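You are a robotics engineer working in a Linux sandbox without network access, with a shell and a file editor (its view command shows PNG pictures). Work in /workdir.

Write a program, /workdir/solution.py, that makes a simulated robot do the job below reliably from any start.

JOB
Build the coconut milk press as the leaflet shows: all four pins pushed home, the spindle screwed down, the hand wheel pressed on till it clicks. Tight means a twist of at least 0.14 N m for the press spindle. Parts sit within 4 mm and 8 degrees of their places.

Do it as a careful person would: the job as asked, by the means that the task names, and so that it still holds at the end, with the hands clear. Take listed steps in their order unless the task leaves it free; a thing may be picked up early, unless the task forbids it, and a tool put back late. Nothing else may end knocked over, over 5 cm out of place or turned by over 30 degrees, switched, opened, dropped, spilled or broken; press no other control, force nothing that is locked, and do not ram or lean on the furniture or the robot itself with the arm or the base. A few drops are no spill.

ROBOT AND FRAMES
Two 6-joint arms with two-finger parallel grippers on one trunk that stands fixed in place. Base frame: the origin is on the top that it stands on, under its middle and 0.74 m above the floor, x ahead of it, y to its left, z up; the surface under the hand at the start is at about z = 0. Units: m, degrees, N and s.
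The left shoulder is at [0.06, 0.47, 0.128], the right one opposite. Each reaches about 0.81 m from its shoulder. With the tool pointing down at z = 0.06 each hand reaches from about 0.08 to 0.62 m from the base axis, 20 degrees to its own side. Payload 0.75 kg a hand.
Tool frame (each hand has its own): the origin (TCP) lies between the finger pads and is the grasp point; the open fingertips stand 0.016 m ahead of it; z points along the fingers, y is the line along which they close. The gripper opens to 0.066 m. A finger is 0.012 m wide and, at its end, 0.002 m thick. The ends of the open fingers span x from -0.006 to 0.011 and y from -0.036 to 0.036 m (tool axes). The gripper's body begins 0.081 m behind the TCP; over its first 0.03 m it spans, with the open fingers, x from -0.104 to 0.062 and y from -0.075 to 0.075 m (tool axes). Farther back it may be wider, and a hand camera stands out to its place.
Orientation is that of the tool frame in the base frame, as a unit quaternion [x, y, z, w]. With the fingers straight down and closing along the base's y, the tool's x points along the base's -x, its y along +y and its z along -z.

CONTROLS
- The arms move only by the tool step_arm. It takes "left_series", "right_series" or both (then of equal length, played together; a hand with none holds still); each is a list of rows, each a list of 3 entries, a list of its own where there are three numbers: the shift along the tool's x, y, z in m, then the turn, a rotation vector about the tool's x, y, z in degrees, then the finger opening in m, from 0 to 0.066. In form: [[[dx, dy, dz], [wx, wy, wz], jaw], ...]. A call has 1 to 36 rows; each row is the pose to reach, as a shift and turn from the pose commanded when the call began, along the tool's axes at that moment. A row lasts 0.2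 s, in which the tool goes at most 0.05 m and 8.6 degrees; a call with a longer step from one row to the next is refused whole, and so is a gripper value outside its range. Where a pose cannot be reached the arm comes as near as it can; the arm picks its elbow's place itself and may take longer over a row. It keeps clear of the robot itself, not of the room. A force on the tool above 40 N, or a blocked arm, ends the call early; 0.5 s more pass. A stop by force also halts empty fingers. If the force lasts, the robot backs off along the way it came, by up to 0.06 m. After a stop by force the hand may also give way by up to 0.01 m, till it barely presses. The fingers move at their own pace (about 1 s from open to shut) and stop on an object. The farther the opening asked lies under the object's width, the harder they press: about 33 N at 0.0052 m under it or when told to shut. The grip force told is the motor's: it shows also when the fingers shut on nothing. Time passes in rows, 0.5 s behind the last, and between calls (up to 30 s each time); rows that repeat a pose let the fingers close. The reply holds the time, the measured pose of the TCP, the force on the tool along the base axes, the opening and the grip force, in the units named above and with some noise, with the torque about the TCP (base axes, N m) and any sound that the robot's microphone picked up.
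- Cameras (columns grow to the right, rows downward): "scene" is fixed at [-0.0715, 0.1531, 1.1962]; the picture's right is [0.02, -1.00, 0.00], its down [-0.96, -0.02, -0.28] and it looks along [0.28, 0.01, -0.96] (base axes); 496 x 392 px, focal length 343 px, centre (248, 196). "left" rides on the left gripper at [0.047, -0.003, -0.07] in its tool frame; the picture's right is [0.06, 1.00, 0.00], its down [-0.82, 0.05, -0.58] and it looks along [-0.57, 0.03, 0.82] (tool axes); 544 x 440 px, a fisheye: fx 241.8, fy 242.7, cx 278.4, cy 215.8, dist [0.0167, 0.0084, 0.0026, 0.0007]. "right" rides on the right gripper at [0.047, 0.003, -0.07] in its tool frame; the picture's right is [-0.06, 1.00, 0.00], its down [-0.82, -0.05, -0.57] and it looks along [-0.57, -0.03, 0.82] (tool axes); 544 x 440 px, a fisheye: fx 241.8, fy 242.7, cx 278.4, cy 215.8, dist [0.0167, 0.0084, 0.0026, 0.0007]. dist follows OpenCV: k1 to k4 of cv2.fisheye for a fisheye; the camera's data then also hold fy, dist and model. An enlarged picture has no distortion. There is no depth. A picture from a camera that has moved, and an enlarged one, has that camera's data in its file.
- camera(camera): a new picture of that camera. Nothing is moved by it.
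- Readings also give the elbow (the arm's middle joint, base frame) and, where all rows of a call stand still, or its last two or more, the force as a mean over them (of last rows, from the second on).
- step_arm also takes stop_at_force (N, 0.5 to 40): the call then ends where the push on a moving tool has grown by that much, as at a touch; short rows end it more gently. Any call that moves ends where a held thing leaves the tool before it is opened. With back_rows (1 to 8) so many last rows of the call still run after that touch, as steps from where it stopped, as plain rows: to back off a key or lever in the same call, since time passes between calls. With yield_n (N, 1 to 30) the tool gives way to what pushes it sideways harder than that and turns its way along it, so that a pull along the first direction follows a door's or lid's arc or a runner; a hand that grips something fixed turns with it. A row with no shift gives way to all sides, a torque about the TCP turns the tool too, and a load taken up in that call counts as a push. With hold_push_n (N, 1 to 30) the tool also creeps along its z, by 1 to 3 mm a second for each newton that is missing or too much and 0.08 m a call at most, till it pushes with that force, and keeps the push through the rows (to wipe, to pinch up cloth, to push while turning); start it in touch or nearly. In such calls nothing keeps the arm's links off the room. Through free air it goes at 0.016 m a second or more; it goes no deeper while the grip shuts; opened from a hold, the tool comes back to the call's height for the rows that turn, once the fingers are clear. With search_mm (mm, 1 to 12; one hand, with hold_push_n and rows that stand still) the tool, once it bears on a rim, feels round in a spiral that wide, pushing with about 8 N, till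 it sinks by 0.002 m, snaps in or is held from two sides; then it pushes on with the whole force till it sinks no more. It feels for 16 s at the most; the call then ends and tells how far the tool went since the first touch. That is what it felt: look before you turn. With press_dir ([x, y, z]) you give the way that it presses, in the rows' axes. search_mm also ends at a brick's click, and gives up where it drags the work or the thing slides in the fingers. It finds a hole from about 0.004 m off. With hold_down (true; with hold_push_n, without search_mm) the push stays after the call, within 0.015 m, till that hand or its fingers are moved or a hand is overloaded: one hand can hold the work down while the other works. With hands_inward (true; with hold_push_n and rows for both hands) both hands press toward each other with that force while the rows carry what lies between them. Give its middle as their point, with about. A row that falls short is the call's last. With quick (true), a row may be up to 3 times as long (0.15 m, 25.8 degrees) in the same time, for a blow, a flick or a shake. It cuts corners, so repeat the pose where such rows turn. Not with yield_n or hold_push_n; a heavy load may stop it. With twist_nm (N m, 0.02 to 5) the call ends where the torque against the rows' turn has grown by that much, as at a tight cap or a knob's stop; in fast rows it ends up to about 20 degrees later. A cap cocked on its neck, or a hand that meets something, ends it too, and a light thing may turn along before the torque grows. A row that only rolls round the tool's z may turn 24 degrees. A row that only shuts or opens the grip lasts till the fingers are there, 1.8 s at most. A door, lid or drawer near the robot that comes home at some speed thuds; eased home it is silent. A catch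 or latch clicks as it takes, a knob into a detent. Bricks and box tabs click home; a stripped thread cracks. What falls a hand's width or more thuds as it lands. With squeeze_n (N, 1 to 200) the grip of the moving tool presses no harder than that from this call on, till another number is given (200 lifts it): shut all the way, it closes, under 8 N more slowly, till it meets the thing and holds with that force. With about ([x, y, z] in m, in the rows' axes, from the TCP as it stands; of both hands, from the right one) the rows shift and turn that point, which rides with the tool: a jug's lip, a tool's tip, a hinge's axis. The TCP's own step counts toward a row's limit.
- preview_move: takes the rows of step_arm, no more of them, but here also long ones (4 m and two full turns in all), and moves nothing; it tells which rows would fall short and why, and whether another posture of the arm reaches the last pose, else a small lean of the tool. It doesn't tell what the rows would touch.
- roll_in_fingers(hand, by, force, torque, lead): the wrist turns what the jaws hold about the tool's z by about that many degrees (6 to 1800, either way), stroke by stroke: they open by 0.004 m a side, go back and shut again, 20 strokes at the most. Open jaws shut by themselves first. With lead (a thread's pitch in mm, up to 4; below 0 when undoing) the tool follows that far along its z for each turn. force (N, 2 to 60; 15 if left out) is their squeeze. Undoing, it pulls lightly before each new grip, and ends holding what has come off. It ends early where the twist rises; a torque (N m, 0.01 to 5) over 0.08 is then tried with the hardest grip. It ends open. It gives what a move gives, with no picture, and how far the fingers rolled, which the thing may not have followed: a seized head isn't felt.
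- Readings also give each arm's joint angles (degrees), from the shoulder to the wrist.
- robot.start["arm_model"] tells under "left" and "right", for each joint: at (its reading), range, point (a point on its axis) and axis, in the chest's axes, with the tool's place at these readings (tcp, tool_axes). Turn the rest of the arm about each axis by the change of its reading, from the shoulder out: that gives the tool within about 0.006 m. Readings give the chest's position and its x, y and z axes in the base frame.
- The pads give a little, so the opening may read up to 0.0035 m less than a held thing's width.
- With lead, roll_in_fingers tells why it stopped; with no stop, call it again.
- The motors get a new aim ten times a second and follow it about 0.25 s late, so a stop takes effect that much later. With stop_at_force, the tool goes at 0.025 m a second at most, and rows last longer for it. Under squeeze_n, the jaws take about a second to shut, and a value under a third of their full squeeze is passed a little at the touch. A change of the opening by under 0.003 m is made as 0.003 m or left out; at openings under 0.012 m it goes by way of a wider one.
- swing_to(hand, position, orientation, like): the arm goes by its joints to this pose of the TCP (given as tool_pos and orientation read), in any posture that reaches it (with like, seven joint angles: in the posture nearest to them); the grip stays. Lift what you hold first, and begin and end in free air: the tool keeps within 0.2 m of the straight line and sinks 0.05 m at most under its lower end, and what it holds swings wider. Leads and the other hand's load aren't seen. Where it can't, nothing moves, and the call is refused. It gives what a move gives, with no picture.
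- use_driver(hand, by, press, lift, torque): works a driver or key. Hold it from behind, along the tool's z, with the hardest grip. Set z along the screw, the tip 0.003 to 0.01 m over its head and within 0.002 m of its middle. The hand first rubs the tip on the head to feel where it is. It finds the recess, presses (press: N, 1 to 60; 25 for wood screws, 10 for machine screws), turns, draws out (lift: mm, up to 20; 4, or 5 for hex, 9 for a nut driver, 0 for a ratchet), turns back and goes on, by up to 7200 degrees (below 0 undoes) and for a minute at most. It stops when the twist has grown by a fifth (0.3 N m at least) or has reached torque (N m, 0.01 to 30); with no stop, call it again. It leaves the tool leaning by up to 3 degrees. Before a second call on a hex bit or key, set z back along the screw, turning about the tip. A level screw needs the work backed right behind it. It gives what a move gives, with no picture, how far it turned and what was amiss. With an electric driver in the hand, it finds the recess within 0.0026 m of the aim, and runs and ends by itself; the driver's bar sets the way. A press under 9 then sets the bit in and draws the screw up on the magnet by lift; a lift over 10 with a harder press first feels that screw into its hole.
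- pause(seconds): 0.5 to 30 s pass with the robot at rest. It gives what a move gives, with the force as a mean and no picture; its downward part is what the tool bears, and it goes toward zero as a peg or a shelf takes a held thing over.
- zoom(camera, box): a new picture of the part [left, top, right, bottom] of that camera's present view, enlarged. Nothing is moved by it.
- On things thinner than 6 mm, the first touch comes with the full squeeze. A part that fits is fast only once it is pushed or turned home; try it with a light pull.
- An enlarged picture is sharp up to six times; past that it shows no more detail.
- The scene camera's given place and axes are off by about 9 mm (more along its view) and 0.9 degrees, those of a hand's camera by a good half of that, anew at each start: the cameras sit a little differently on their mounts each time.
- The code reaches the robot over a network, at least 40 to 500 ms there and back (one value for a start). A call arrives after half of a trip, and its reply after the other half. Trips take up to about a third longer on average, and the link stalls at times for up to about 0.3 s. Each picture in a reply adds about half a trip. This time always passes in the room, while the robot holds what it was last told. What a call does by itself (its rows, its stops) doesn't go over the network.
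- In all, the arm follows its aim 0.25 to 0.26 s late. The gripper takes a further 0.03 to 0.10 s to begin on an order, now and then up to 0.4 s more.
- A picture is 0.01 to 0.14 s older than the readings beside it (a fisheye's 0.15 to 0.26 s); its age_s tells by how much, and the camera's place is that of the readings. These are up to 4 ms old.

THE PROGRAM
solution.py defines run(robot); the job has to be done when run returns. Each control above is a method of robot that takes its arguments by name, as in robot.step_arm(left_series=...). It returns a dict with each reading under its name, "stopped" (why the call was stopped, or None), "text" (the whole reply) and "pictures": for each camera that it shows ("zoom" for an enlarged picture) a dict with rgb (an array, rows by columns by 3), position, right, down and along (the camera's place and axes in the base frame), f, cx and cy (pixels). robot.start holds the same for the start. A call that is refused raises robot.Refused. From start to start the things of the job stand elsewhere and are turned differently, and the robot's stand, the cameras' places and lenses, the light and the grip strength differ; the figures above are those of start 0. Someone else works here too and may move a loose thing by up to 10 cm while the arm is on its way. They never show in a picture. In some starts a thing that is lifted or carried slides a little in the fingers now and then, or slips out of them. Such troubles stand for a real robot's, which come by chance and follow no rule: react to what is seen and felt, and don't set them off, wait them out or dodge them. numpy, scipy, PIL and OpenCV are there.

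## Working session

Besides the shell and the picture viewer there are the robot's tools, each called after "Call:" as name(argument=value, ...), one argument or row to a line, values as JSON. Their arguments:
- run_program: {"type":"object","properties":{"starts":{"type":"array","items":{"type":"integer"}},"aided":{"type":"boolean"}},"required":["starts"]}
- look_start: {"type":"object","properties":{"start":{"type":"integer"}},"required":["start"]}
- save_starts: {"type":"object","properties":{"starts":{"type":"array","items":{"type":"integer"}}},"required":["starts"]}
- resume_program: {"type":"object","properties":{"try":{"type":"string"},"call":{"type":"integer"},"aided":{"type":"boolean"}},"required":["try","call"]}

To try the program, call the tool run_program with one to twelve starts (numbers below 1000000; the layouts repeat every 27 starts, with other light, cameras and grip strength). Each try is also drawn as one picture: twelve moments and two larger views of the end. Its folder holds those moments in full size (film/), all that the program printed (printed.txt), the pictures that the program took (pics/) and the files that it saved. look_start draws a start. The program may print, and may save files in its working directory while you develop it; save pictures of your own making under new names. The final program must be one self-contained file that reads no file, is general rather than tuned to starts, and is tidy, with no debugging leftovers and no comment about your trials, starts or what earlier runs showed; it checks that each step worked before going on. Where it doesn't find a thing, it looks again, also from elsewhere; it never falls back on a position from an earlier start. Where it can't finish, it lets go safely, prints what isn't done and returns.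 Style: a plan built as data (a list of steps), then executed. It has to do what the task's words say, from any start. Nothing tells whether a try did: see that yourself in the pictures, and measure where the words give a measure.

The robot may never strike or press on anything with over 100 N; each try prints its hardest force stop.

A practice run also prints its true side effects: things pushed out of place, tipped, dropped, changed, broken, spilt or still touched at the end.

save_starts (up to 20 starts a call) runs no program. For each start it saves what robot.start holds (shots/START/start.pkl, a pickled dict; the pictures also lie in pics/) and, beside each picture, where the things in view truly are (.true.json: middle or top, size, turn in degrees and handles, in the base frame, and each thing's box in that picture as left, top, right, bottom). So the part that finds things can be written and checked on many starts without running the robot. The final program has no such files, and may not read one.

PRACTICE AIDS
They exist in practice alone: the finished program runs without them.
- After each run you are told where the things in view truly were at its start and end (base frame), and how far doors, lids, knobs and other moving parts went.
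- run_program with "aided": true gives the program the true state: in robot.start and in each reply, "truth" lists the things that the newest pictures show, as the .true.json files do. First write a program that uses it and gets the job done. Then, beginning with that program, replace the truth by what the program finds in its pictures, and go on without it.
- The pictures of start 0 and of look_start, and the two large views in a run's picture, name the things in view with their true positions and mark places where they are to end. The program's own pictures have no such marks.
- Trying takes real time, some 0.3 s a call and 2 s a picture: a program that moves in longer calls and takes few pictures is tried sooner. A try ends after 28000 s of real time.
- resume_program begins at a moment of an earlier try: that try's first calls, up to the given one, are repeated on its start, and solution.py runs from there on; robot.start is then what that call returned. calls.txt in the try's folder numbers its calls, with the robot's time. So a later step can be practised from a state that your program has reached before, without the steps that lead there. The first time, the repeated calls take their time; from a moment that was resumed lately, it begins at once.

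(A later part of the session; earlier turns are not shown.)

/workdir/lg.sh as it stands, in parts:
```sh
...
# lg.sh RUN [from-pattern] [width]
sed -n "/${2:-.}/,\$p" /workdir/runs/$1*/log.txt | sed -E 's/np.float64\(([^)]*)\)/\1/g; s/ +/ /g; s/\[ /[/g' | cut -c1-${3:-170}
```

```bash
cd /workdir; cat src/g_motion.py src/j_bench.py
```

```text
# ---------------------------------------------------------------- moving an arm

OPEN = 0.066
SAG = np.array([0, 0.18, 0.095, 0.53, 0.1, 0])
DRAG, DRAG_LOAD = np.array([0.11, 0.4, 0.4, 0.11, 0.2, 0.17]), np.array([0, 0.085, 0, 0, 0, 0])
SOFTNESS = np.array([0.33, 0.21, 0.13, 0.67, 0.37, 0.7])


class Trouble(Exception):
    """A step didn't go as planned."""


class Stopped(Trouble):
    """The robot ended a move early."""


class Link:
    """Calls the robot and hands each reply's readings to the belief."""

    def __init__(self, robot, belief):
        self.robot, self.belief, self.sounds = robot, belief, ''
        self.note(robot.start)

    def hear(self, reply):
        self.sounds += str(reply.get('heard') or '')
        return reply

    def note(self, reply):
        self.reply = reply
        for hand in SIDE:
            self.belief.read(hand, read_joints(reply, hand))
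        return reply

    def call(self, name, **arguments):
        return self.note(self.hear(getattr(self.robot, name)(**arguments)))


class Arm:
    """Moves an arm's true joints and tool, making up for its sag and friction."""

    def __init__(self, link, hand):
        self.link, self.belief, self.hand = link, link.belief, hand
        self.jaw, self.load = OPEN, np.zeros(6)
        self.learnt, self.way = np.zeros((2, 6)), np.zeros(6)
        self.aim, self.sure = tool_at(hand, self.order(self.q, self.way)), False

    @property
    def q(self):
        return self.belief.wrist(self.hand)[0]

    @property
    def pose(self):
        return self.belief.pose(self.hand)

    @property
    def width(self):
        return self.link.reply[self.hand + '_width']

    def order(self, q, way, wrench=0.0):
        """The joint aim that holds the true joints at q, coming this way and pushing with this wrench."""
        weight = weight_torque(self.hand, q)
        lag = way * (DRAG + DRAG_LOAD * np.abs(weight)) + ((1 - way) * self.learnt[0] + (1 + way) * self.learnt[1]) / 2
        push = SOFTNESS * (levers(self.hand, q).T @ (self.load + wrench))
        return q - self.belief.error(self.hand, q) - SAG * weight + lag + push

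    def solve(self, pose):
        return posture(self.hand, inv(self.belief.value[self.hand, 'mount']) @ pose @ inv(self.belief.value[self.hand]))

    def send(self, orders, **options):
        """Plays joint aims as rows, with more rows where a step is too long."""
        poses = [self.aim]
        for pose in tool_at(self.hand, np.array(orders)):
            start, (metres, degrees) = poses[-1], gap(poses[-1], pose)
            count = int(max(metres / 0.048, degrees / 8.3)) + 1
            poses += [blend(start, pose, (k + 1) / count) for k in range(count)]
        for first in range(1, len(poses), 36):
            steps = [untwist(inv(self.aim) @ pose) for pose in poses[first:first + 36]]
            rows = [[step[:3].tolist(), np.degrees(step[3:]).tolist(), float(self.jaw)] for step in steps]
            self.play(rows, **options)
            self.aim = poses[first + len(rows) - 1]

    def play(self, rows, **options):
        reply = self.link.call('step_arm', **{self.hand + '_series': rows}, **options)
        if reply['stopped']:
            self.aim, self.sure = read_tool(reply, self.hand), False
            raise Stopped('the %s arm was %s' % (self.hand, reply['stopped']))
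        if 'out of reach' in reply['text']:
            self.aim, self.sure = tool_at(self.hand, self.order(self.q, self.way)), False
            raise Trouble('the %s arm fell short of its aim' % self.hand)

    def regain(self):
        """After a stop, swings on the spot, so that the aim is known exactly again."""
        if not self.sure:
            self.learnt[:] = 0
            aim = tool_at(self.hand, self.order(self.q, np.zeros(6)))
            with contextlib.suppress(self.link.robot.Refused):
                self.link.call('swing_to', hand=self.hand, position=aim[:3, 3].tolist(), like=np.insert(self.q, 2, 0).tolist(),
                               orientation=Rotation.from_matrix(aim[:3, :3]).as_quat().tolist())
                self.aim, self.sure = aim, True

    def follow(self, path, wrench=0.0, **options):
        """Runs through postures, a row each, and eases the joints at the end so that they don't creep on."""
        path = np.vstack([self.q, path])
        orders = []
        for before, q in zip(path, path[1:]):
            self.way = np.tanh((q - before) / 0.03)
            orders.append(self.order(q, self.way, wrench))
        self.send(orders + orders[-1:] * 2 + [self.order(path[-1], 0.3 * self.way, wrench)], **options)

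    def travel(self, way):
        """Straight joint moves from one posture to the next, each eased in and out."""
        path = []
        for start, end in zip(way, way[1:]):
            count = int(max(joint_length(self.hand, start, end) / 0.026, np.abs(end - start).max() / 5.5)) + 2
            path += [start + (end - start) * (1 - np.cos(np.pi * (k + 1) / count)) / 2 for k in range(count)]
        self.follow(np.array(path))

    def line(self, pose, pace=0.015, wrench=0.0):
        """A straight move that slows down toward its end; `pace` is the metres of a row."""
        start, (metres, degrees) = self.pose, gap(self.pose, pose)
        count = int(max(metres / pace, degrees / 5)) + 1
        parts = np.sin(np.arange(1, count + 1) / count * np.pi / 2)
        path = self.solve(np.array([blend(start, pose, part) for part in parts]))
        if leeway(path).min() < -5:
            raise Trouble('the %s arm cannot reach that far' % self.hand)
        self.follow(path, wrench)

    def stir(self, pose, way, radius, force):
        """Presses along `way` while the tool goes once round a small circle about the pose."""
        u = unit(np.cross(way, (0.3, 0.9, 0.2)))
        rounds = [radius * (u * np.cos(a) + np.cross(way, u) * np.sin(a)) for a in np.radians(np.arange(0, 400, 36))]
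        self.follow(self.solve(np.array([frame(None, off) @ pose for off in rounds + [np.zeros(3)]])), np.r_[way * force, 0, 0, 0])

    def nudge(self, pose, point, wrench=0.0):
        """One correcting move, by as few joints as will bring the point (tool frame) to its place."""
        now, q = self.pose, self.q
        slope = np.radians(adjoint(frame(None, -now[:3, :3] @ point)) @ levers(self.hand, q))
        weights = np.r_[1, 1, 0.6, 0.05, 0.05, 0.05] / MM
        miss = np.r_[carry(pose, point) - carry(now, point), rotvec(pose[:3, :3] @ now[:3, :3].T)] * weights
        slope = slope * weights[:, None]
        steps = SUBSETS * np.linalg.solve(SUBSETS[:, :, None] * (slope.T @ slope) * SUBSETS[:, None] + 0.05 * np.eye(6),
                                          (SUBSETS * (slope.T @ miss))[..., None])[..., 0]
        noise = SUBSETS @ ((slope ** 2).sum(0) * 0.05 ** 2)
        step = steps[(((steps @ slope.T - miss) ** 2).sum(1) + noise).argmin()]
        way = np.sign(step)
        self.send([self.order(q + step, way, wrench)] * 3 + [self.order(q + step, 0.3 * way, wrench)])
        return way, q + step - self.q

    def learn(self, way, short):
        for side, moved in enumerate((way < -0.5, way > 0.5)):
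            self.learnt[side] += moved * np.clip(0.6 * short, -0.4, 0.4)

    def settle(self, pose, point=np.zeros(3), tolerance=0.5 * MM, tries=10):
        """Corrects the tool in free air till a point that rides with it lies at its place."""
        for k in range(tries):
            miss = (carry(pose, point) - carry(self.pose, point)) * (1, 1, 0.5)
            if norm(miss) < tolerance * (1 + 0.1 * k) and gap(pose, self.pose)[1] < 1.0 + 0.1 * k:
                return k
            self.learn(*self.nudge(pose, point))
        return tries

    def grip(self, jaw, **options):
        self.jaw = jaw
        self.play([[[0, 0, 0], [0, 0, 0], float(jaw)]] * 3, **options)

    def relax(self):
        """Lets the joints rest where they are, pressing on nothing."""
        self.send([self.order(self.q, np.zeros(6))] * 2)


SUBSETS = (np.arange(64)[:, None] >> np.arange(6) & 1).astype(float)


# ---------------------------------------------------------------- looking

def fisheye(lens, xy):
    radius = np.linalg.norm(xy, axis=-1, keepdims=True) + 1e-9
    theta = np.arctan(radius)
    bent = theta * (1 + sum(k * theta ** (2 * i + 2) for i, k in enumerate(lens['dist'])))
    return xy * bent / radius * (lens['f'], lens['fy']) + (lens['cx'], lens['cy'])


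class Eyes:
    """Takes enlarged pictures of chosen places."""

    def __init__(self, link):
        self.link, self.belief = link, link.belief
        self.lenses = link.robot.start['pictures']
        self.given = {hand: inv(read_tool(link.reply, hand)) @ read_camera(self.lenses[hand]) for hand in SIDE}
        self.given['scene'] = read_camera(self.lenses['scene'])
        for camera in self.given:
            self.doubt_camera(camera)

    def doubt_camera(self, camera):
        name = camera, 'camera'
        cov = doubt(np.array([4, 4, 8]), 0.6) if camera in SIDE else doubt(np.array([9, 9, 18]), 1.0)
        self.belief.put(name, self.belief.value.get(name, self.given[camera]), cov, camera if camera in SIDE else None)

    def pose(self, camera):
        return self.belief.pose((camera, 'camera'))

    def zoom(self, camera, box):
        height, width = self.lenses[camera]['rgb'].shape[:2]
        box = np.clip(np.round(box), 0, (width, height) * 2).astype(int)
        if min(box[2:] - box[:2]) < 12:
            return None
        picture = self.link.hear(self.link.robot.zoom(camera=camera, box=box.tolist()))['pictures']['zoom']
        if camera in SIDE:
            self.belief.read(camera, posture(camera, read_camera(picture) @ inv(self.given[camera])))
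        view = View(picture['rgb'], picture['f'], (picture['cx'] - 0.5, picture['cy'] - 0.5), camera)
        view.readings = dict(self.belief.readings)
        view.widths = {hand: self.link.reply[hand + '_width'] for hand in SIDE}
        return view

    def look(self, camera, points, margin):
        """A picture that holds the points (base frame) with a margin in metres, as far as the camera sees them."""
        local = carry(inv(self.pose(camera)), points)
        depth = np.maximum(local[:, 2:], 0.02)
        xy, lens = local[:, :2] / depth, self.lenses[camera]
        low, high = np.clip([(xy - margin / depth).min(0), (xy + margin / depth).max(0)], -1.5, 1.5)
        if camera not in SIDE:
            half = max((high - low) / (2.53, 2)) * np.array([1.265, 1])
            corners = ((low + high) / 2 + [-half, half]) * lens['f'] + (lens['cx'], lens['cy'])
            return self.zoom(camera, corners.ravel())
        half = max(max(high - low) / 2, 0.17)
        corners = fisheye(lens, (low + high) / 2 + half * np.array([(-1, -1), (1, -1), (1, 1), (-1, 1)]))
        return self.zoom(camera, [corners[[0, 3], 0].max(), corners[:2, 1].max(), corners[1:3, 0].min(), corners[2:, 1].min()])

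    def panorama(self, points, detail=1.1 * MM):
        """The scene camera's view of the points, put together from enlarged pictures."""
        lens, local = self.lenses['scene'], carry(inv(self.pose('scene')), points)
        size, centre = np.array(lens['rgb'].shape[1::-1]), np.array([lens['cx'], lens['cy']])
        pixels = local[:, :2] / local[:, 2:] * lens['f'] + centre
        pixels = pixels[((pixels > 0) & (pixels < size)).all(1)]
        tile = np.round(size * min(detail * lens['f'] / np.median(local[:, 2]), 1))
        low, high = np.maximum(pixels.min(0) - 4, 0), np.minimum(pixels.max(0) + 4, size)
        scale = size[0] / tile[0]
        rgb = np.zeros((*((high - low) * scale).astype(int)[::-1], 3), np.uint8)
        focal, middle = lens['f'] * scale, (centre - low) * scale - 0.5
        starts = [np.linspace(a, max(a, b - t), int(np.ceil((b - a) / (t - 3)))) for a, b, t in zip(low, high, tile)]
        for corner in np.minimum([(u, v) for u in starts[0] for v in starts[1]], size - tile):
            if (np.abs(pixels - corner - tile / 2) < tile / 2).all(1).any():
                part = self.zoom('scene', np.r_[corner, corner + tile])
                warp = np.c_[np.eye(2) * focal / part.focal, middle - part.centre * focal / part.focal]
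                cv2.warpAffine(part.rgb, warp, rgb.shape[1::-1], rgb, borderMode=cv2.BORDER_TRANSPARENT)
        view = View(rgb, focal, middle, 'scene')
        view.readings, view.widths = part.readings, part.widths
        return view


# ---------------------------------------------------------------- the bench and what is on it

MATCH_NOISE = doubt(0.15, 0.05)
FIXED_DOUBT = doubt(np.array([20, 20, 0.3]), np.array([0.03, 0.03, 2]))
UNSURVEYED = np.where(SQUARES[..., 0] > 0.52, TALLEST, 0.19)


class Bench:
    """Knows where the things and the arms are, looks at them, and moves the arms between them."""

    def __init__(self, robot):
        self.belief = Belief()
        for hand in SIDE:
            self.belief.doubt_arm(hand)
        self.link = Link(robot, self.belief)
        self.arms = {hand: Arm(self.link, hand) for hand in SIDE}
        self.eyes = Eyes(self.link)
        self.things, self.clutter = {}, Clutter(UNSURVEYED)
        self.pose = self.belief.pose

    def note(self, name, kind, pose, cov):
        self.things[name] = kind
        self.belief.put(name, pose, cov)

    def forget(self, name):
        self.things.pop(name, None)

    def held(self, hand):
        return [name for name in self.things if self.belief.parent[name] == hand]

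    def corners(self, name):
        return carry(self.pose(name), self.things[name].shape.corners)

    def bodies(self, but=()):
        return [(kind.shape, self.pose(name)) for name, kind in self.things.items() if name not in but]

    def arm_bodies(self, hand, width):
        frames = self.pose((hand, 'mount')) @ chain(hand, self.belief.wrist(hand)[0])
        return [(jaws(width), self.pose(hand)), (PALM, frames[6]), (FOREARM, frames[2]), (UPPER_ARM, frames[1])]

    def robot_bodies(self, view):
        bodies = [(TRUNK, np.eye(4))] + [(FOOT, frame(None, shoulder(hand) * (1, 1, 0))) for hand in SIDE]
        for hand in SIDE:
            bodies += self.arm_bodies(hand, view.widths[hand])[:1 if hand == view.camera else 4]
        return bodies

    def obstacles(self, hand, but=(), other_arm=True):
        bodies = self.bodies(list(but) + self.held(hand)) + [(TRUNK_BERTH, np.eye(4))]
        if other_arm:
            bodies += self.arm_bodies(OTHER[hand], OPEN)
        bodies += [(FOOT_BERTH, frame(None, shoulder(h) * (1, 1, 0))) for h in SIDE]
        return Obstacles(bodies, self.clutter, mount=self.pose((hand, 'mount')))

    def balls(self, hand):
        """The hand and what it holds."""
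        held = [np.c_[carry(self.belief.value[name], self.things[name].skin[:, :3]), self.things[name].skin[:, 3]]
                for name in self.held(hand)]
        return np.vstack([hand_balls(max(self.arms[hand].jaw, self.arms[hand].width))] + held)

    # ---- looking

    def observe(self, view, name, jolt=None):
        """Matches a thing in a picture and takes that in; `jolt` is the covariance of a move that it may have made."""
        camera = view.camera, 'camera'
        if name in SIDE:
            shape, others, hidden, least = jaws(view.widths[name]), [], ROBOT, 0.5
        else:
            shape, least = self.things[name].shape, self.things[name].least
            others, hidden = self.bodies([name]) + self.robot_bodies(view), FINGER
        prior = self.belief.spread(name, camera) + MATCH_NOISE
        found, jolted = match(view, self.pose(camera), shape, self.pose(name), prior, others, hidden), False
        if jolt is not None:
            other = match(view, self.pose(camera), shape, self.pose(name), prior + jolt, others, hidden)
            if other.quality > found.quality + 0.04 or found.surprise > 4.5:
                found, jolted = other, True
        good = found.quality >= least and found.surprise < 6.5
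        seen(self, view, name, shape, others, hidden, found, good, jolted)  # dev
        if good:
            self.belief.loosen(name, jolt if jolted else 0)
            self.belief.take(name, camera, found, MATCH_NOISE)
        return good

    def picture(self, camera, name, margin=0.006):
        spread = self.belief.spread(name, (camera, 'camera'))
        return self.eyes.look(camera, self.corners(name), margin + 2.5 * np.sqrt(np.trace(spread[:3, :3])))

    def inspect(self, camera, name, jolt=None):
        view = self.picture(camera, name, 0.006 if jolt is None else 0.01)
        return view is not None and self.observe(view, name, jolt)

    def shown(self, name, eye, others):
        """Points on the thing, and which of them no other body hides from the eye."""
        points = carry(self.pose(name), self.things[name].skin[:, :3])
        return points, render(eye, unit(points - eye), others)[0] > np.linalg.norm(points - eye, axis=1) - 2 * MM

    def in_view(self, view, name):
        """How much of the thing a picture should show."""
        camera = self.eyes.pose(view.camera)
        points, free = self.shown(name, camera[:3, 3], self.bodies([name]) + self.robot_bodies(view))
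        return (free & view.holds(view.project(carry(inv(camera), points)))).mean()

    # ---- going about

    def go(self, hand, goal):
        """Takes the arm to a posture by a way that keeps clear of everything."""
        arm = self.arms[hand]
        arm.regain()
        if leeway(goal) < -5:
            raise Trouble('the %s arm cannot reach that far' % hand)
        for margin in (0.022, 0.012):
            way = find_way(hand, arm.q, goal, self.obstacles(hand), self.balls(hand), margin)
            if way is not None:
                log('go', hand, len(way), goal.round(), margin)  # dev
                return arm.travel(way)
        raise Trouble('the %s arm finds no clear way' % hand)

    def park(self, hand, yaw=90):
        """Holds the hand high beside the work, turned outward by `yaw`."""
        q = posture(hand, frame(None, shoulder(hand) * (1, 1, 0)) @ turn(EZ, -yaw * SIDE[hand]) @ shift(0.24, 0, 0.33) @ DOWN)
        if np.abs(self.arms[hand].q - q).max() > 6:
            self.go(hand, q)

    def visit(self, name):
        """Takes a hand to where its camera has a fresh, open view of the thing; tells which."""
        options = []
        for hand, arm in self.arms.items():
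            postures, cost = self.viewpoints(hand, self.corners(name).mean(0), 0.17, 0.3)
            for i in np.argsort(cost)[:40]:
                eye = (tool_at(hand, postures[i]) @ self.belief.value[hand, 'camera'])[:3, 3]
                stale = np.exp(-norm(eye - self.eyes.pose(hand)[:3, 3]) / 0.08)
                options.append((0.5 * cost[i] - 6 * self.shown(name, eye, self.bodies([name]))[1].mean() + 3 * stale
                                + 2 * joint_length(hand, arm.q, postures[i]), hand, postures[i]))
        if not options:
            raise Trouble('no hand can look at the %s' % name)
        _, hand, q = min(options, key=lambda option: option[0])
        self.park(OTHER[hand])
        self.go(hand, q)
        return hand

    def viewpoints(self, hand, point, nearest, farthest, count=1500):
        """Postures with room round them from which the hand's camera sees the point clear of the fingers."""
        yaw = heading(point - shoulder(hand))
        turns = (hinge(True, yaw + DICE.uniform(-60, 60, count)) @ hinge(False, -DICE.uniform(-15, 60, count)) @ DOWN
                 @ hinge(True, DICE.normal(0, 70, count)))
        cameras = turns @ self.belief.value[hand, 'camera']
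        sight = unit(cameras[:, :3, 2] - DICE.uniform(0.25, 0.5, (count, 1)) * cameras[:, :3, 1])
        turns[:, :3, 3] = point - DICE.uniform(nearest, farthest, (count, 1)) * sight - cameras[:, :3, 3]
        cost = awkwardness(hand, turns, self.obstacles(hand, other_arm=False), self.balls(hand), 0.025)
        keep = np.isfinite(cost) & (sight[:, 2] < -0.5)
        return self.arms[hand].solve(turns[keep]), cost[keep]

    # ---- learning the arms' and cameras' errors

    def calibrate(self):
        """Each hand looks at its fingers and, from several postures, at the base."""
        views = [(self.picture('scene', 'base'), 'base')]
        self.observe(*views[0])
        for hand in SIDE:
            tips = carry(self.pose(hand), [(0, y, z) for y in (-0.045, 0.045) for z in (-0.015, 0.02)])
            views.append((self.eyes.look(hand, tips, 0.01), hand))
            self.observe(*views[-1])
            postures, cost = self.viewpoints(hand, carry(self.pose('base'), BASE.middle), 0.27, 0.42)
            postures = postures[np.argsort(cost)[:max(len(cost) * 2 // 3, 12)]]
            used, good = [], 0
            while good < 6:
                if len(used) >= min(len(postures), 12):
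                    raise Trouble('the %s hand does not see the base well' % hand)
                apart = np.linalg.norm((postures[:, None] - np.array(used + [postures[0]])) * (2, 2, 2, 1, 1, 0.5), axis=2)
                used.append(postures[apart.min(1).argmax()])
                self.go(hand, used[-1])
                view = self.picture(hand, 'base')
                if view is not None and self.observe(view, 'base'):
                    views.append((view, 'base'))
                    good += 1
            self.park(hand)
        for hand in SIDE:
            self.belief.doubt_arm(hand)
        for camera in self.eyes.given:
            self.eyes.doubt_camera(camera)
        base = self.pose('base')
        self.belief.put('base', shift(*base[:2, 3]) @ turn(EZ, heading(base[:3, 0])), FIXED_DOUBT)
        for view, name in views:
            for hand in SIDE:
                self.belief.read(hand, view.readings[hand])
            self.observe(view, name)
        self.link.note(self.link.reply)
```

Call:
run_program(
  starts=[1,0,4,7],
)

```text
start 1: the program ran to its end; ended at 1886 s after 908 calls; force stops 0; side effects: none; picture: runs/029_start1/film.png
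truly, at the start (base frame, m): steel cup middle [0.317, -0.297, 0.017], turned 131.0 degrees; spouted drip pan middle [0.429, -0.122, 0.011], turned -93.0 degrees; drain disc middle [0.453, -0.27, 0.015], turned -27.0 degrees; perforated sleeve middle [0.243, -0.152, 0.029], turned -3.0 degrees; wooden plunger middle [0.442, 0.534, 0.035], turned -132.0 degrees; pine upright middle [0.513, 0.145, 0.086], turned -172.0 degrees; pine upright middle [0.297, 0.467, 0.086], turned -169.0 degrees; cross beam middle [0.349, 0.251, 0.016], turned -1.0 degrees; cross pin middle [0.264, 0.418, 0.014], turned -88.0 degrees; cross pin middle [0.265, 0.382, 0.014], turned -88.0 degrees; cross pin middle [0.267, 0.346, 0.014], turned -88.0 degrees; cross pin middle [0.268, 0.31, 0.014], turned -88.0 degrees; press spindle middle [0.591, 0.291, 0.013], turned -23.0 degrees; hand wheel middle [0.149, 0.342, 0.015], turned -87.0 degrees; steel spindle middle [0.385, -0.545, 0.085], turned -90.0 degrees; brass back plate middle [0.435, -0.395, 0.02], turned 0.0 degrees
truly, at the end (base frame, m): steel cup middle [0.302, 0.084, 0.027], turned -164.0 degrees; spouted drip pan middle [0.379, 0.083, 0.057], turned -90.0 degrees; drain disc middle [0.396, 0.084, 0.068], turned -40.0 degrees; perforated sleeve middle [0.397, 0.084, 0.087], turned 30.0 degrees; wooden plunger middle [0.398, 0.083, 0.099], turned 169.0 degrees; pine upright middle [0.395, 0.175, 0.102], turned 90.0 degrees; pine upright middle [0.395, -0.005, 0.102], turned 89.0 degrees; cross beam middle [0.395, 0.085, 0.174], turned -90.0 degrees; cross pin middle [0.387, 0.175, 0.172], turned -89.0 degrees; cross pin middle [0.387, -0.005, 0.172], turned -89.0 degrees; cross pin middle [0.388, 0.175, 0.03], turned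 -90.0 degrees; cross pin middle [0.388, -0.005, 0.03], turned -90.0 degrees; press spindle middle [0.395, 0.085, 0.178], turned 139.0 degrees; hand wheel middle [0.395, 0.085, 0.223], turned 55.0 degrees; brown mailer right inner wall middle [0.103, 0.698, 0.002], turned to 0.0 degrees (shut 90.0, open 0.0); brown mailer right wall top middle [0.103, 0.73, 0.002], turned to 0.0 degrees (shut 90.0, open 0.0)
truly, parts that move: brown mailer right inner wall turns from 90 (shut) to 0 (open) degrees: 0 at the start, 0 to 0 on the way, 0 at the end; brown mailer right wall top turns from 90 (shut) to 0 (open) degrees: 0 at the start, 0 to 0 on the way, 0 at the end; brown mailer right lid wing turns from 90 (shut) to 0 (open) degrees: 0 at the start, 0 to 0 on the way, 0 at the end; brown mailer right outer wall turns from 90 (shut) to 0 (open) degrees: -0 at the start, -0 to -0 on the way, -0 at the end
Trouble: the disc is not where it was.
Trouble: the pin 4 does not sit in its place.
Trouble: the left arm fell short of its aim.
The press is built.

start 0: the program ran to its end; ended at 870 s after 493 calls; force stops 0; side effects: none; picture: runs/029_start0/film.png
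truly, at the start (base frame, m): steel cup middle [0.164, 0.137, 0.017], turned 15.0 degrees; spouted drip pan middle [0.347, -0.009, 0.011], turned -46.0 degrees; drain disc middle [0.403, -0.174, 0.015], turned 22.0 degrees; perforated sleeve middle [0.179, -0.164, 0.029], turned -28.0 degrees; wooden plunger middle [0.586, 0.549, 0.035], turned 103.0 degrees; pine upright middle [0.566, 0.434, 0.086], turned -36.0 degrees; pine upright middle [0.348, 0.638, 0.086], turned 127.0 degrees; cross beam middle [0.415, 0.362, 0.016], turned -4.0 degrees; cross pin middle [0.211, 0.566, 0.014], turned -69.0 degrees; cross pin middle [0.224, 0.532, 0.014], turned -69.0 degrees; cross pin middle [0.237, 0.499, 0.014], turned -69.0 degrees; cross pin middle [0.25, 0.465, 0.014], turned -69.0 degrees; press spindle middle [0.162, 0.287, 0.013], turned 162.0 degrees; hand wheel middle [0.396, 0.568, 0.015], turned -165.0 degrees; steel spindle middle [0.385, -0.445, 0.085], turned -90.0 degrees; toothed fin middle [0.253, -0.464, 0.032], turned 180.0 degrees
truly, at the end (base frame, m): steel cup middle [0.301, 0.186, 0.027], turned 75.0 degrees; spouted drip pan middle [0.378, 0.186, 0.057], turned -90.0 degrees; drain disc middle [0.396, 0.184, 0.068], turned 37.0 degrees; perforated sleeve middle [0.396, 0.183, 0.087], turned -15.0 degrees; wooden plunger middle [0.396, 0.183, 0.099], turned 28.0 degrees; pine upright middle [0.395, 0.275, 0.102], turned -90.0 degrees; pine upright middle [0.395, 0.095, 0.102], turned 90.0 degrees; cross beam middle [0.394, 0.185, 0.174], turned 90.0 degrees; cross pin middle [0.211, 0.566, 0.014], turned -69.0 degrees; cross pin middle [0.224, 0.532, 0.014], turned -69.0 degrees; cross pin middle [0.237, 0.499, 0.014], turned -69.0 degrees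; cross pin middle [0.388, 0.094, 0.03], turned -90.0 degrees; press spindle middle [0.162, 0.287, 0.013], turned 162.0 degrees; hand wheel middle [0.396, 0.568, 0.015], turned -165.0 degrees; brown mailer right inner wall middle [0.103, 0.798, 0.002], turned to 0.0 degrees (shut 90.0, open 0.0); brown mailer right wall top middle [0.103, 0.83, 0.002], turned to 0.0 degrees (shut 90.0, open 0.0)
truly, parts that move: brown mailer right inner wall turns from 90 (shut) to 0 (open) degrees: 0 at the start, 0 to 0 on the way, 0 at the end; brown mailer right wall top turns from 90 (shut) to 0 (open) degrees: 0 at the start, 0 to 0 on the way, 0 at the end
Trouble: the pin 1 is not where it was.
Trouble: no grasp brings the pin 1 to its place.
Trouble: no grasp brings the pin 1 to its place.
Trouble: no grasp brings the pin 1 to its place.
Trouble: no grasp brings the pin 1 to its place.
Trouble: no grasp brings the pin 1 to its place.
Trouble: no grasp brings the pin 1 to its place.
Not done: push the lower left pin home.
Not done: push the upper right pin home.
Not done: push the upper left pin home.
Not done: screw the spindle down tight.
Not done: press the hand wheel on till it clicks.

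start 4: the program ran to its end; ended at 1234 s after 713 calls; force stops 0; side effects: none; picture: runs/029_start4/film.png
truly, at the start (base frame, m): steel cup middle [0.163, 0.075, 0.017], turned 40.0 degrees; spouted drip pan middle [0.439, -0.105, 0.011], turned -149.0 degrees; drain disc middle [0.262, -0.101, 0.015], turned 99.0 degrees; perforated sleeve middle [0.337, -0.262, 0.029], turned 50.0 degrees; wooden plunger middle [0.673, 0.17, 0.035], turned 96.0 degrees; pine upright middle [0.137, 0.205, 0.086], turned -118.0 degrees; pine upright middle [0.219, 0.185, 0.086], turned -58.0 degrees; cross beam middle [0.337, 0.281, 0.016], turned -1.0 degrees; cross pin middle [0.247, 0.471, 0.014], turned -102.0 degrees; cross pin middle [0.239, 0.436, 0.014], turned -102.0 degrees; cross pin middle [0.232, 0.401, 0.014], turned -102.0 degrees; cross pin middle [0.225, 0.365, 0.014], turned -102.0 degrees; press spindle middle [0.507, 0.105, 0.013], turned -76.0 degrees; hand wheel middle [0.417, 0.436, 0.015], turned -107.0 degrees; upright holder middle [0.42, 0.355, 0.014], turned -90.0 degrees; pin rest middle [0.235, 0.418, 0.01], turned -102.0 degrees
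truly, at the end (base frame, m): steel cup middle [0.302, 0.084, 0.027], turned 160.0 degrees; spouted drip pan middle [0.379, 0.085, 0.057], turned -90.0 degrees; drain disc middle [0.394, 0.085, 0.068], turned 99.0 degrees; perforated sleeve middle [0.393, 0.085, 0.087], turned 123.0 degrees; wooden plunger middle [0.393, 0.085, 0.099], turned 51.0 degrees; pine upright middle [0.395, -0.005, 0.102], turned 90.0 degrees; pine upright middle [0.395, 0.175, 0.102], turned -90.0 degrees; cross beam middle [0.395, 0.085, 0.174], turned -90.0 degrees; cross pin middle [0.388, 0.175, 0.03], turned -90.0 degrees; cross pin middle [0.239, 0.436, 0.014], turned -101.0 degrees; cross pin middle [0.388, -0.005, 0.172], turned -90.0 degrees; cross pin middle [0.388, -0.005, 0.03], turned -90.0 degrees; press spindle middle [0.507, 0.105, 0.013], turned -76.0 degrees; hand wheel middle [0.417, 0.436, 0.015], turned -107.0 degrees; brown mailer right inner wall middle [0.103, 0.698, 0.002], turned to 0.0 degrees (shut 90.0, open 0.0); brown mailer right wall top middle [0.103, 0.73, 0.002], turned to 0.0 degrees (shut 90.0, open 0.0)
truly, parts that move: brown mailer right wall top turns from 90 (shut) to 0 (open) degrees: 0 at the start, 0 to 0 on the way, 0 at the end; brown mailer right inner wall turns from 90 (shut) to 0 (open) degrees: 0 at the start, 0 to 0 on the way, 0 at the end; brown mailer right lid wing turns from 90 (shut) to 0 (open) degrees: 0 at the start, 0 to 0 on the way, 0 at the end; brown mailer right back ear turns from 90 (shut) to 0 (open) degrees: 0 at the start, 0 to 0 on the way, 0 at the end; brown mailer right outer wall turns from 90 (shut) to 0 (open) degrees: -0 at the start, -0 to -0 on the way, -0 at the end
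Trouble: the pin 4 does not sit in its place.
Trouble: no grasp brings the pin 3 to its place.
Trouble: no grasp brings the pin 3 to its place.
Trouble: no grasp brings the pin 3 to its place.
Trouble: no grasp brings the pin 3 to its place.
Trouble: no grasp brings the pin 3 to its place.
Trouble: no grasp brings the pin 3 to its place.
Trouble: no grasp brings the pin 3 to its place.
Not done: push the upper left pin home.
Not done: screw the spindle down tight.
Not done: press the hand wheel on till it clicks.

start 7: the program ran to its end; ended at 1249 s after 608 calls; force stops 0; side effects: none; picture: runs/029_start7/film.png
truly, at the start (base frame, m): steel cup middle [0.212, 0.11, 0.017], turned -75.0 degrees; spouted drip pan middle [0.437, -0.129, 0.011], turned 104.0 degrees; drain disc middle [0.416, -0.272, 0.015], turned 66.0 degrees; perforated sleeve middle [0.221, -0.182, 0.029], turned -35.0 degrees; wooden plunger middle [0.579, 0.193, 0.035], turned -92.0 degrees; pine upright middle [0.352, 0.545, 0.086], turned -54.0 degrees; pine upright middle [0.342, 0.423, 0.086], turned -128.0 degrees; cross beam middle [0.264, 0.266, 0.016], turned -3.0 degrees; cross pin middle [0.24, 0.466, 0.014], turned -86.0 degrees; cross pin middle [0.242, 0.43, 0.014], turned -86.0 degrees; cross pin middle [0.245, 0.394, 0.014], turned -86.0 degrees; cross pin middle [0.247, 0.358, 0.014], turned -86.0 degrees; press spindle middle [0.481, 0.059, 0.013], turned 176.0 degrees; hand wheel middle [0.459, 0.471, 0.015], turned -92.0 degrees; upright holder middle [0.42, 0.355, 0.014], turned -90.0 degrees; pin rest middle [0.242, 0.412, 0.01], turned -86.0 degrees
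truly, at the end (base frame, m): steel cup middle [0.302, 0.085, 0.027], turned -30.0 degrees; spouted drip pan middle [0.378, 0.085, 0.057], turned -90.0 degrees; drain disc middle [0.394, 0.084, 0.068], turned 142.0 degrees; perforated sleeve middle [0.394, 0.085, 0.087], turned -21.0 degrees; wooden plunger middle [0.394, 0.085, 0.099], turned -105.0 degrees; pine upright middle [0.395, 0.175, 0.102], turned -90.0 degrees; pine upright middle [0.395, -0.005, 0.102], turned 90.0 degrees; cross beam middle [0.395, 0.085, 0.174], turned -90.0 degrees; cross pin middle [0.239, 0.467, 0.014], turned -86.0 degrees; cross pin middle [0.242, 0.431, 0.014], turned -86.0 degrees; cross pin middle [0.388, 0.175, 0.03], turned -90.0 degrees; cross pin middle [0.388, -0.006, 0.03], turned -90.0 degrees; press spindle middle [0.481, 0.059, 0.013], turned 176.0 degrees; hand wheel middle [0.459, 0.471, 0.015], turned -92.0 degrees; brown mailer right inner wall middle [0.103, 0.698, 0.002], turned to 0.0 degrees (shut 90.0, open 0.0); brown mailer right wall top middle [0.103, 0.73, 0.002], turned to 0.0 degrees (shut 90.0, open 0.0)
truly, parts that move: brown mailer right inner wall turns from 90 (shut) to 0 (open) degrees: 0 at the start, 0 to 0 on the way, 0 at the end; brown mailer right wall top turns from 90 (shut) to 0 (open) degrees: 0 at the start, 0 to 0 on the way, 0 at the end; brown mailer right back ear turns from 90 (shut) to 0 (open) degrees: 0 at the start, 0 to 0 on the way, 0 at the end; brown mailer right front ear turns from 90 (shut) to 0 (open) degrees: -0 at the start, -0 to -0 on the way, -0 at the end; brown mailer right lid wing turns from 90 (shut) to 0 (open) degrees: 0 at the start, 0 to 0 on the way, 0 at the end; brown mailer right outer wall turns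 from 90 (shut) to 0 (open) degrees: -0 at the start, -0 to -0 on the way, -0 at the end
Trouble: no grasp brings the pin 3 to its place.
Trouble: no grasp brings the pin 3 to its place.
Trouble: no grasp brings the pin 3 to its place.
Trouble: no grasp brings the pin 3 to its place.
Trouble: no grasp brings the pin 3 to its place.
Trouble: no grasp brings the pin 3 to its place.
Trouble: no grasp brings the pin 3 to its place.
Not done: push the upper right pin home.
Not done: push the upper left pin home.
Not done: screw the spindle down tight.
Not done: press the hand wheel on till it clicks.
```

```bash
cd /workdir; for s in 0 4 7 1; do echo == $s; grep -E "hops|TROUBLE|CHECKP|GONE|FOUND|pusher|spanner" runs/029_start$s/log.txt | sed -E 's/np.float64\(([^)]*)\)/\1/g' | cut -c1-190 | awk '!s[substr($0,index($0," "))]++' ; done
```

```text
== 0
53 FOUND leaflet [518.9 -81.7   0.7  -0.5  31.1   2.1]
54 FOUND holder [425.2 454.1  -0.1  -0.1   0.   -0.5]
55 FOUND beam [418.8 361.5   0.1   0.   -0.1 -94.4]
56 FOUND rest [201.4 502.9   1.5   0.    0.1  20.9]
57 FOUND pin 1 [219.4 452.3  15.5 -16.2  89.   16.2]
58 FOUND pin 2 [206.5 486.   15.5 -16.1  89.   16.1]
59 FOUND upright 1 [355.1 637.6   0.2  -0.    0.   36. ]
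60 FOUND upright 2 [571.6 431.3   0.2   0.    0.   54. ]
61 FOUND pan [359.4   1.9  -0.1  -0.    0.   43.3]
62 FOUND disc [ 402.6 -175.1   -0.1    0.     0.1   -0.5]
63 FOUND plunger [593.3 547.3  -0.    0.   -0.1  -0.5]
64 FOUND wheel [402.7 568.1   0.    0.   -0.    3.5]
65 FOUND sleeve [ 178.8 -163.2   -0.    -0.    -0.    -0.5]
66 FOUND cup [165.8 137.8  -0.1  -0.   -0.   -0.5]
67 FOUND spindle [ 284.6  724.9    5.5  115.4    2.  -136.1]
70 FOUND pin 3 [219.4 451.8  15.1 -16.4  89.   16.3]
71 FOUND pin 4 [206.8 485.6  15.1 -16.3  89.   16.3]
85 CHECKPOINT 0 call 85 clock 256.4 cpu 45
89 hops [('cup', 'l', 'base', 1.2), ('cup', 'r', 'base', 9.7)] tilt 0
118 CHECKPOINT 1 call 118 clock 311.4 cpu 47
122 hops [('pan', 'l', 'base', 2.5), ('pan', 'r', 'base', 11.1)] tilt 0
154 CHECKPOINT 2 call 154 clock 357.3 cpu 49
158 hops [('disc', 'l', 'base', 9.0), ('disc', 'r', 'base', 10.6), ('disc', 'l', None, 12.1), ('disc', 'r', None, 4.9)] tilt 0
188 hops [('disc', 'l', 'base', 1.1), ('disc', 'r', 'base', 10.7)] tilt 0
223 CHECKPOINT 3 call 223 clock 475.0 cpu 54
227 hops [('sleeve', 'l', 'disc', 2.7), ('sleeve', 'r', 'disc', 9.4)] tilt 30
259 CHECKPOINT 4 call 259 clock 522.0 cpu 56
261 hops [('plunger', 'l', 'sleeve', 2.1)] tilt 10
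293 CHECKPOINT 5 call 293 clock 571.6 cpu 58
295 hops [('upright 1', 'l', 'base', 1.1), ('upright 2', 'l', 'base', 1.4)] tilt 10
328 CHECKPOINT 6 call 328 clock 624.5 cpu 60
330 hops [('upright 2', 'l', 'base', 0.9)] tilt 10
362 CHECKPOINT 7 call 362 clock 672.8 cpu 63
363 hops [('beam', 'l', 'base', 2.6)] tilt 20
393 CHECKPOINT 8 call 393 clock 718.6 cpu 65
394 hops [('pin 1', 'l', 'base', 9.8), ('pin 3', 'l', 'base', 9.8), ('pin 3', 'l', None, 9.7), ('pin 1', 'l', None, 9.7)] tilt 90
420 hops [('pin 1', 'l', 'base', 9.6), ('pin 3', 'l', 'base', 3.0)] tilt 105
453 pusher 2.7 left [0.9 0.1 0.5]
472 CHECKPOINT 9 call 472 clock 837.3 cpu 69
473 hops [('pin 1', 'l', 'base', 7.8), ('pin 1', 'l', None, 9.6)] tilt 90
477 TROUBLE the pin 1 is not where it was
487 FOUND pin 1 [206.6 485.9  15.1 -16.2  89.1  16.1]
487 hops [] tilt 145
487 TROUBLE no grasp brings the pin 1 to its place
== 4
57 FOUND leaflet [ 532.9 -170.6    0.6    0.2   31.1   -1.1]
58 FOUND holder [427.3 349.6  -0.2   0.1   0.   -0.9]
59 FOUND beam [343.  276.6   0.    0.1   0.1 -92. ]
60 FOUND rest [207.4 421.2   1.7   0.    0.1 -12.5]
61 FOUND pin 1 [195.3 369.4  15.7  11.3  89.6 -11.3]
62 FOUND pin 2 [203.1 404.7  15.7  11.3  89.6 -11.3]
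63 FOUND pin 3 [210.9 439.7  15.7  11.1  89.7 -11.1]
64 FOUND pin 4 [218.7 474.9  15.7  11.2  89.6 -11.2]
65 FOUND upright 1 [141.7 202.8   0.1   0.1  -0.1 -29. ]
66 FOUND upright 2 [141.4 203.2   0.1   0.1  -0.1 -29. ]
67 FOUND pan [ 446.9 -125.3   -0.1    0.1   -0.   -59.9]
68 FOUND disc [ 261.8 -104.3   -0.2   -0.     0.    -0.5]
69 FOUND plunger [677.2 160.1  -0.    0.   -0.1  -0.5]
70 FOUND wheel [425.8 430.3  -0.1  -0.    0.   16.4]
71 FOUND sleeve [ 334.5 -266.7   -0.1    0.     0.    -0.4]
72 FOUND cup [165.5  72.5  -0.2   0.   -0.   -0.5]
73 FOUND spindle [ 547.1   77.2    5.5 -103.1   22.9  121.5]
89 CHECKPOINT 0 call 89 clock 244.6 cpu 44
93 hops [('cup', 'l', 'base', 2.8), ('cup', 'r', 'base', 3.9)] tilt 20
123 CHECKPOINT 1 call 123 clock 303.4 cpu 46
127 hops [('pan', 'r', 'base', 5.5), ('pan', 'r', None, 6.6)] tilt 30
188 CHECKPOINT 2 call 188 clock 399.8 cpu 51
192 hops [('disc', 'l', 'base', 2.8), ('disc', 'r', 'base', 4.4)] tilt 20
228 CHECKPOINT 3 call 228 clock 467.4 cpu 53
232 hops [('sleeve', 'r', 'disc', 3.6)] tilt 30
260 CHECKPOINT 4 call 260 clock 524.2 cpu 56
262 hops [('plunger', 'l', 'sleeve', 6.9), ('plunger', 'l', None, 9.5)] tilt 40
297 CHECKPOINT 5 call 297 clock 589.5 cpu 59
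299 hops [('upright 1', 'l', 'base', 4.2), ('upright 2', 'l', 'base', 4.3)] tilt 30
351 CHECKPOINT 6 call 351 clock 672.9 cpu 65
354 GONE upright 2
366 FOUND upright 2 [223.1 182.1   0.1   0.   -0.   31.5]
366 hops [('upright 2', 'l', 'base', 0.6)] tilt 0
399 CHECKPOINT 7 call 399 clock 743.1 cpu 73
400 hops [('beam', 'l', 'base', 2.7)] tilt 10
430 CHECKPOINT 8 call 430 clock 787.6 cpu 75
431 hops [('pin 1', 'l', None, 9.9), ('pin 4', 'l', None, 10.3)] tilt 90
456 hops [('pin 1', 'l', 'base', 3.6)] tilt 105
495 pusher 2.6 right [0.8 0.  0.6]
522 CHECKPOINT 9 call 522 clock 947.8 cpu 81
523 hops [('pin 2', 'l', 'base', 8.2), ('pin 4', 'l', 'base', 7.9), ('pin 4', 'l', None, 9.6), ('pin 2', 'l', None, 9.8)] tilt 90
561 TROUBLE the pin 4 does not sit in its place
562 hops [('pin 4', 'l', 'base', 2.5), ('pin 4', 'r', 'base', 16.6)] tilt 105
629 pusher 2.6 left [0.7 0.  0.7]
649 CHECKPOINT 10 call 649 clock 1130.6 cpu 87
650 hops [('pin 2', 'l', 'beam', 5.5), ('pin 2', 'l', None, 10.3)] tilt 90
681 pusher 2.5 left [-0.8 -0.   0.7]
703 CHECKPOINT 11 call 703 clock 1217.5 cpu 91
704 hops [] tilt 145
704 TROUBLE no grasp brings the pin 3 to its place
== 7
55 FOUND leaflet [ 534.8 -137.6    0.6   -0.    31.    -0.1]
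56 FOUND holder [415.3 356.3  -0.4   0.2   0.1   0.3]
57 FOUND beam [259.5 266.4  -0.1   0.2  -0.1  87.1]
58 FOUND rest [200.7 407.9   1.7   0.1   0.2   4.2]
59 FOUND pin 1 [203.7 354.1  15.6  -3.4  90.2   3.4]
60 FOUND pin 2 [201.2 390.1  15.6  -3.3  90.2   3.4]
61 FOUND pin 3 [198.8 426.4  15.6  -3.3  90.2   3.3]
62 FOUND pin 4 [196.2 462.6  15.7  -2.   90.2   2.1]
63 FOUND upright 1 [337.1 424.    0.    0.1   0.1 -38.6]
64 FOUND upright 2 [336.9 423.9   0.    0.1   0.1 -38.5]
65 FOUND pan [ 417.9 -133.6   -0.     0.     0.  -166.2]
66 FOUND plunger [574.7 195.   -0.1   0.1  -0.   -0.5]
67 FOUND wheel [453.9 474.1  -0.2  -0.    0.  -13.7]
68 FOUND cup [208.5 109.8  -0.1   0.1  -0.   -0.5]
69 FOUND spindle [467.9 100.5   5.6  53.1  67.6 -62.6]
82 FOUND disc [ 412.6 -271.5    0.1   -0.     0.    -0.5]
109 FOUND sleeve [ 217.9 -183.4   -0.     0.    -0.    -0.5]
109 CHECKPOINT 0 call 109 clock 296.4 cpu 52
113 hops [('cup', 'l', 'base', 1.3), ('cup', 'r', 'base', 4.4)] tilt 0
140 CHECKPOINT 1 call 140 clock 357.9 cpu 54
144 hops [('pan', 'r', 'base', 9.3), ('pan', 'l', None, 11.2), ('pan', 'r', None, 6.5)] tilt 0
173 hops [('pan', 'l', 'base', 2.3)] tilt 0
206 CHECKPOINT 2 call 206 clock 493.3 cpu 60
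210 hops [('disc', 'r', 'base', 4.7)] tilt 30
244 CHECKPOINT 3 call 244 clock 567.8 cpu 63
248 hops [('sleeve', 'l', 'disc', 3.8), ('sleeve', 'r', 'disc', 3.8)] tilt 30
280 CHECKPOINT 4 call 280 clock 641.2 cpu 65
282 hops [('plunger', 'l', 'sleeve', 2.8)] tilt 20
317 CHECKPOINT 5 call 317 clock 699.5 cpu 67
319 hops [('upright 1', 'l', 'base', 3.7), ('upright 2', 'l', 'base', 3.7)] tilt 30
361 CHECKPOINT 6 call 361 clock 781.7 cpu 73
364 GONE upright 1
376 FOUND upright 1 [346.5 546.3   0.1   0.    0.1  35.2]
376 hops [('upright 1', 'l', 'base', 0.5)] tilt 0
407 CHECKPOINT 7 call 407 clock 860.7 cpu 80
409 hops [('beam', 'l', 'base', 2.2)] tilt 10
444 CHECKPOINT 8 call 444 clock 923.1 cpu 82
446 hops [('pin 1', 'l', None, 9.5), ('pin 2', 'l', None, 9.9)] tilt 90
473 hops [('pin 1', 'l', 'base', 3.5)] tilt 105
504 pusher 2.6 right [0.8 0.1 0.5]
531 CHECKPOINT 9 call 531 clock 1095.8 cpu 88
533 hops [('pin 2', 'l', 'base', 7.7), ('pin 2', 'l', None, 9.3)] tilt 90
566 pusher 2.6 left [0.8 0.  0.6]
591 CHECKPOINT 10 call 591 clock 1217.8 cpu 92
593 hops [] tilt 145
593 TROUBLE no grasp brings the pin 3 to its place
== 1
58 FOUND leaflet [ 526.4 -164.6    0.6    0.1   31.1   -0.5]
59 FOUND holder [414.9 354.3  -0.1   0.2   0.   -0.3]
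60 FOUND beam [343.3 249.9   0.    0.1   0.1 -91. ]
61 FOUND rest [223.6 360.5   1.6   0.1   0.1   1.8]
62 FOUND pin 1 [224.2 307.6  15.6   0.2  90.1  -0.2]
63 FOUND pin 2 [223.2 343.6  15.6   0.   90.1   0.1]
64 FOUND pin 3 [222.2 379.6  15.6   0.1  90.1  -0. ]
65 FOUND pin 4 [221.1 415.6  15.7   0.8  90.1  -0.7]
66 FOUND upright 1 [292.4 466.7   0.1  -0.    0.  -79. ]
67 FOUND upright 2 [506.7 143.3   0.1   0.    0.  -82. ]
68 FOUND pan [ 437.8 -124.1   -0.2    0.     0.    -3.6]
69 FOUND disc [ 444.8 -271.6   -0.1    0.     0.    -0.5]
70 FOUND plunger [438.2 533.6  -0.    0.1  -0.   -0.5]
71 FOUND wheel [143.4 342.3  -0.1  -0.   -0.   -8.1]
72 FOUND sleeve [ 235.7 -152.8    0.1    0.1   -0.    -0.5]
73 FOUND cup [ 309.  -298.2   -0.1   -0.    -0.    -0.5]
74 FOUND spindle [ 623.2  309.7    5.7  100.5   26.6 -118.3]
91 CHECKPOINT 0 call 91 clock 273.8 cpu 45
95 hops [('cup', 'r', 'base', 4.0)] tilt 20
123 CHECKPOINT 1 call 123 clock 322.7 cpu 47
127 hops [('pan', 'l', 'base', 9.8), ('pan', 'r', 'base', 5.7), ('pan', 'l', None, 11.8), ('pan', 'r', None, 6.7)] tilt 30
155 CHECKPOINT 2 call 155 clock 370.5 cpu 51
159 hops [('disc', 'r', 'base', 4.4)] tilt 30
162 TROUBLE the disc is not where it was
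176 FOUND disc [ 447.3 -201.     0.     0.     0.    -0.5]
208 CHECKPOINT 3 call 208 clock 457.3 cpu 57
210 hops [('sleeve', 'l', 'disc', 2.8), ('sleeve', 'r', 'disc', 3.6)] tilt 30
241 CHECKPOINT 4 call 241 clock 524.9 cpu 59
242 hops [('plunger', 'l', 'sleeve', 2.1)] tilt 10
276 CHECKPOINT 5 call 276 clock 584.4 cpu 61
277 hops [('upright 1', 'l', 'base', 3.0), ('upright 2', 'l', 'base', 3.1)] tilt 20
321 CHECKPOINT 6 call 321 clock 661.2 cpu 64
322 hops [('upright 2', 'l', 'base', 1.8)] tilt 20
354 CHECKPOINT 7 call 354 clock 715.7 cpu 66
355 hops [('beam', 'l', 'base', 2.5)] tilt 10
388 CHECKPOINT 8 call 388 clock 772.9 cpu 68
389 hops [('pin 1', 'l', 'base', 4.1), ('pin 2', 'l', 'base', 5.3)] tilt 105
444 pusher 2.6 right [0.8 0.1 0.7]
470 CHECKPOINT 9 call 470 clock 928.6 cpu 72
471 hops [('pin 2', 'l', 'base', 4.5), ('pin 3', 'l', 'base', 7.0), ('pin 4', 'l', 'base', 7.3)] tilt 105
505 pusher 2.5 left [0.8 0.1 0.6]
530 CHECKPOINT 10 call 530 clock 1043.1 cpu 75
531 hops [('pin 3', 'l', 'beam', 4.2), ('pin 4', 'l', 'beam', 4.4)] tilt 90
564 pusher 2.4 right [0.8 0.1 0.6]
585 CHECKPOINT 11 call 585 clock 1156.2 cpu 77
586 hops [('pin 4', 'l', 'beam', 2.2)] tilt 90
624 TROUBLE the pin 4 does not sit in its place
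625 hops [('pin 4', 'l', 'beam', 1.3), ('pin 4', 'r', 'beam', 18.0)] tilt 95
656 pusher 2.2 left [-0.8 -0.1  0.6]
677 CHECKPOINT 12 call 677 clock 1327.4 cpu 82
678 hops [('spindle', 'l', 'beam', 6.0), ('spindle', 'l', None, 11.6)] tilt 50
711 spanner 5.5 left 33 tilt 20
845 CHECKPOINT 13 call 845 clock 1765.6 cpu 89
846 hops [('wheel', 'l', 'spindle', 3.3)] tilt 20
855 TROUBLE the left arm fell short of its aim
888 pusher 1.0 left [0.4 0.  0.9]
905 CHECKPOINT 14 call 905 clock 1873.1 cpu 92
```

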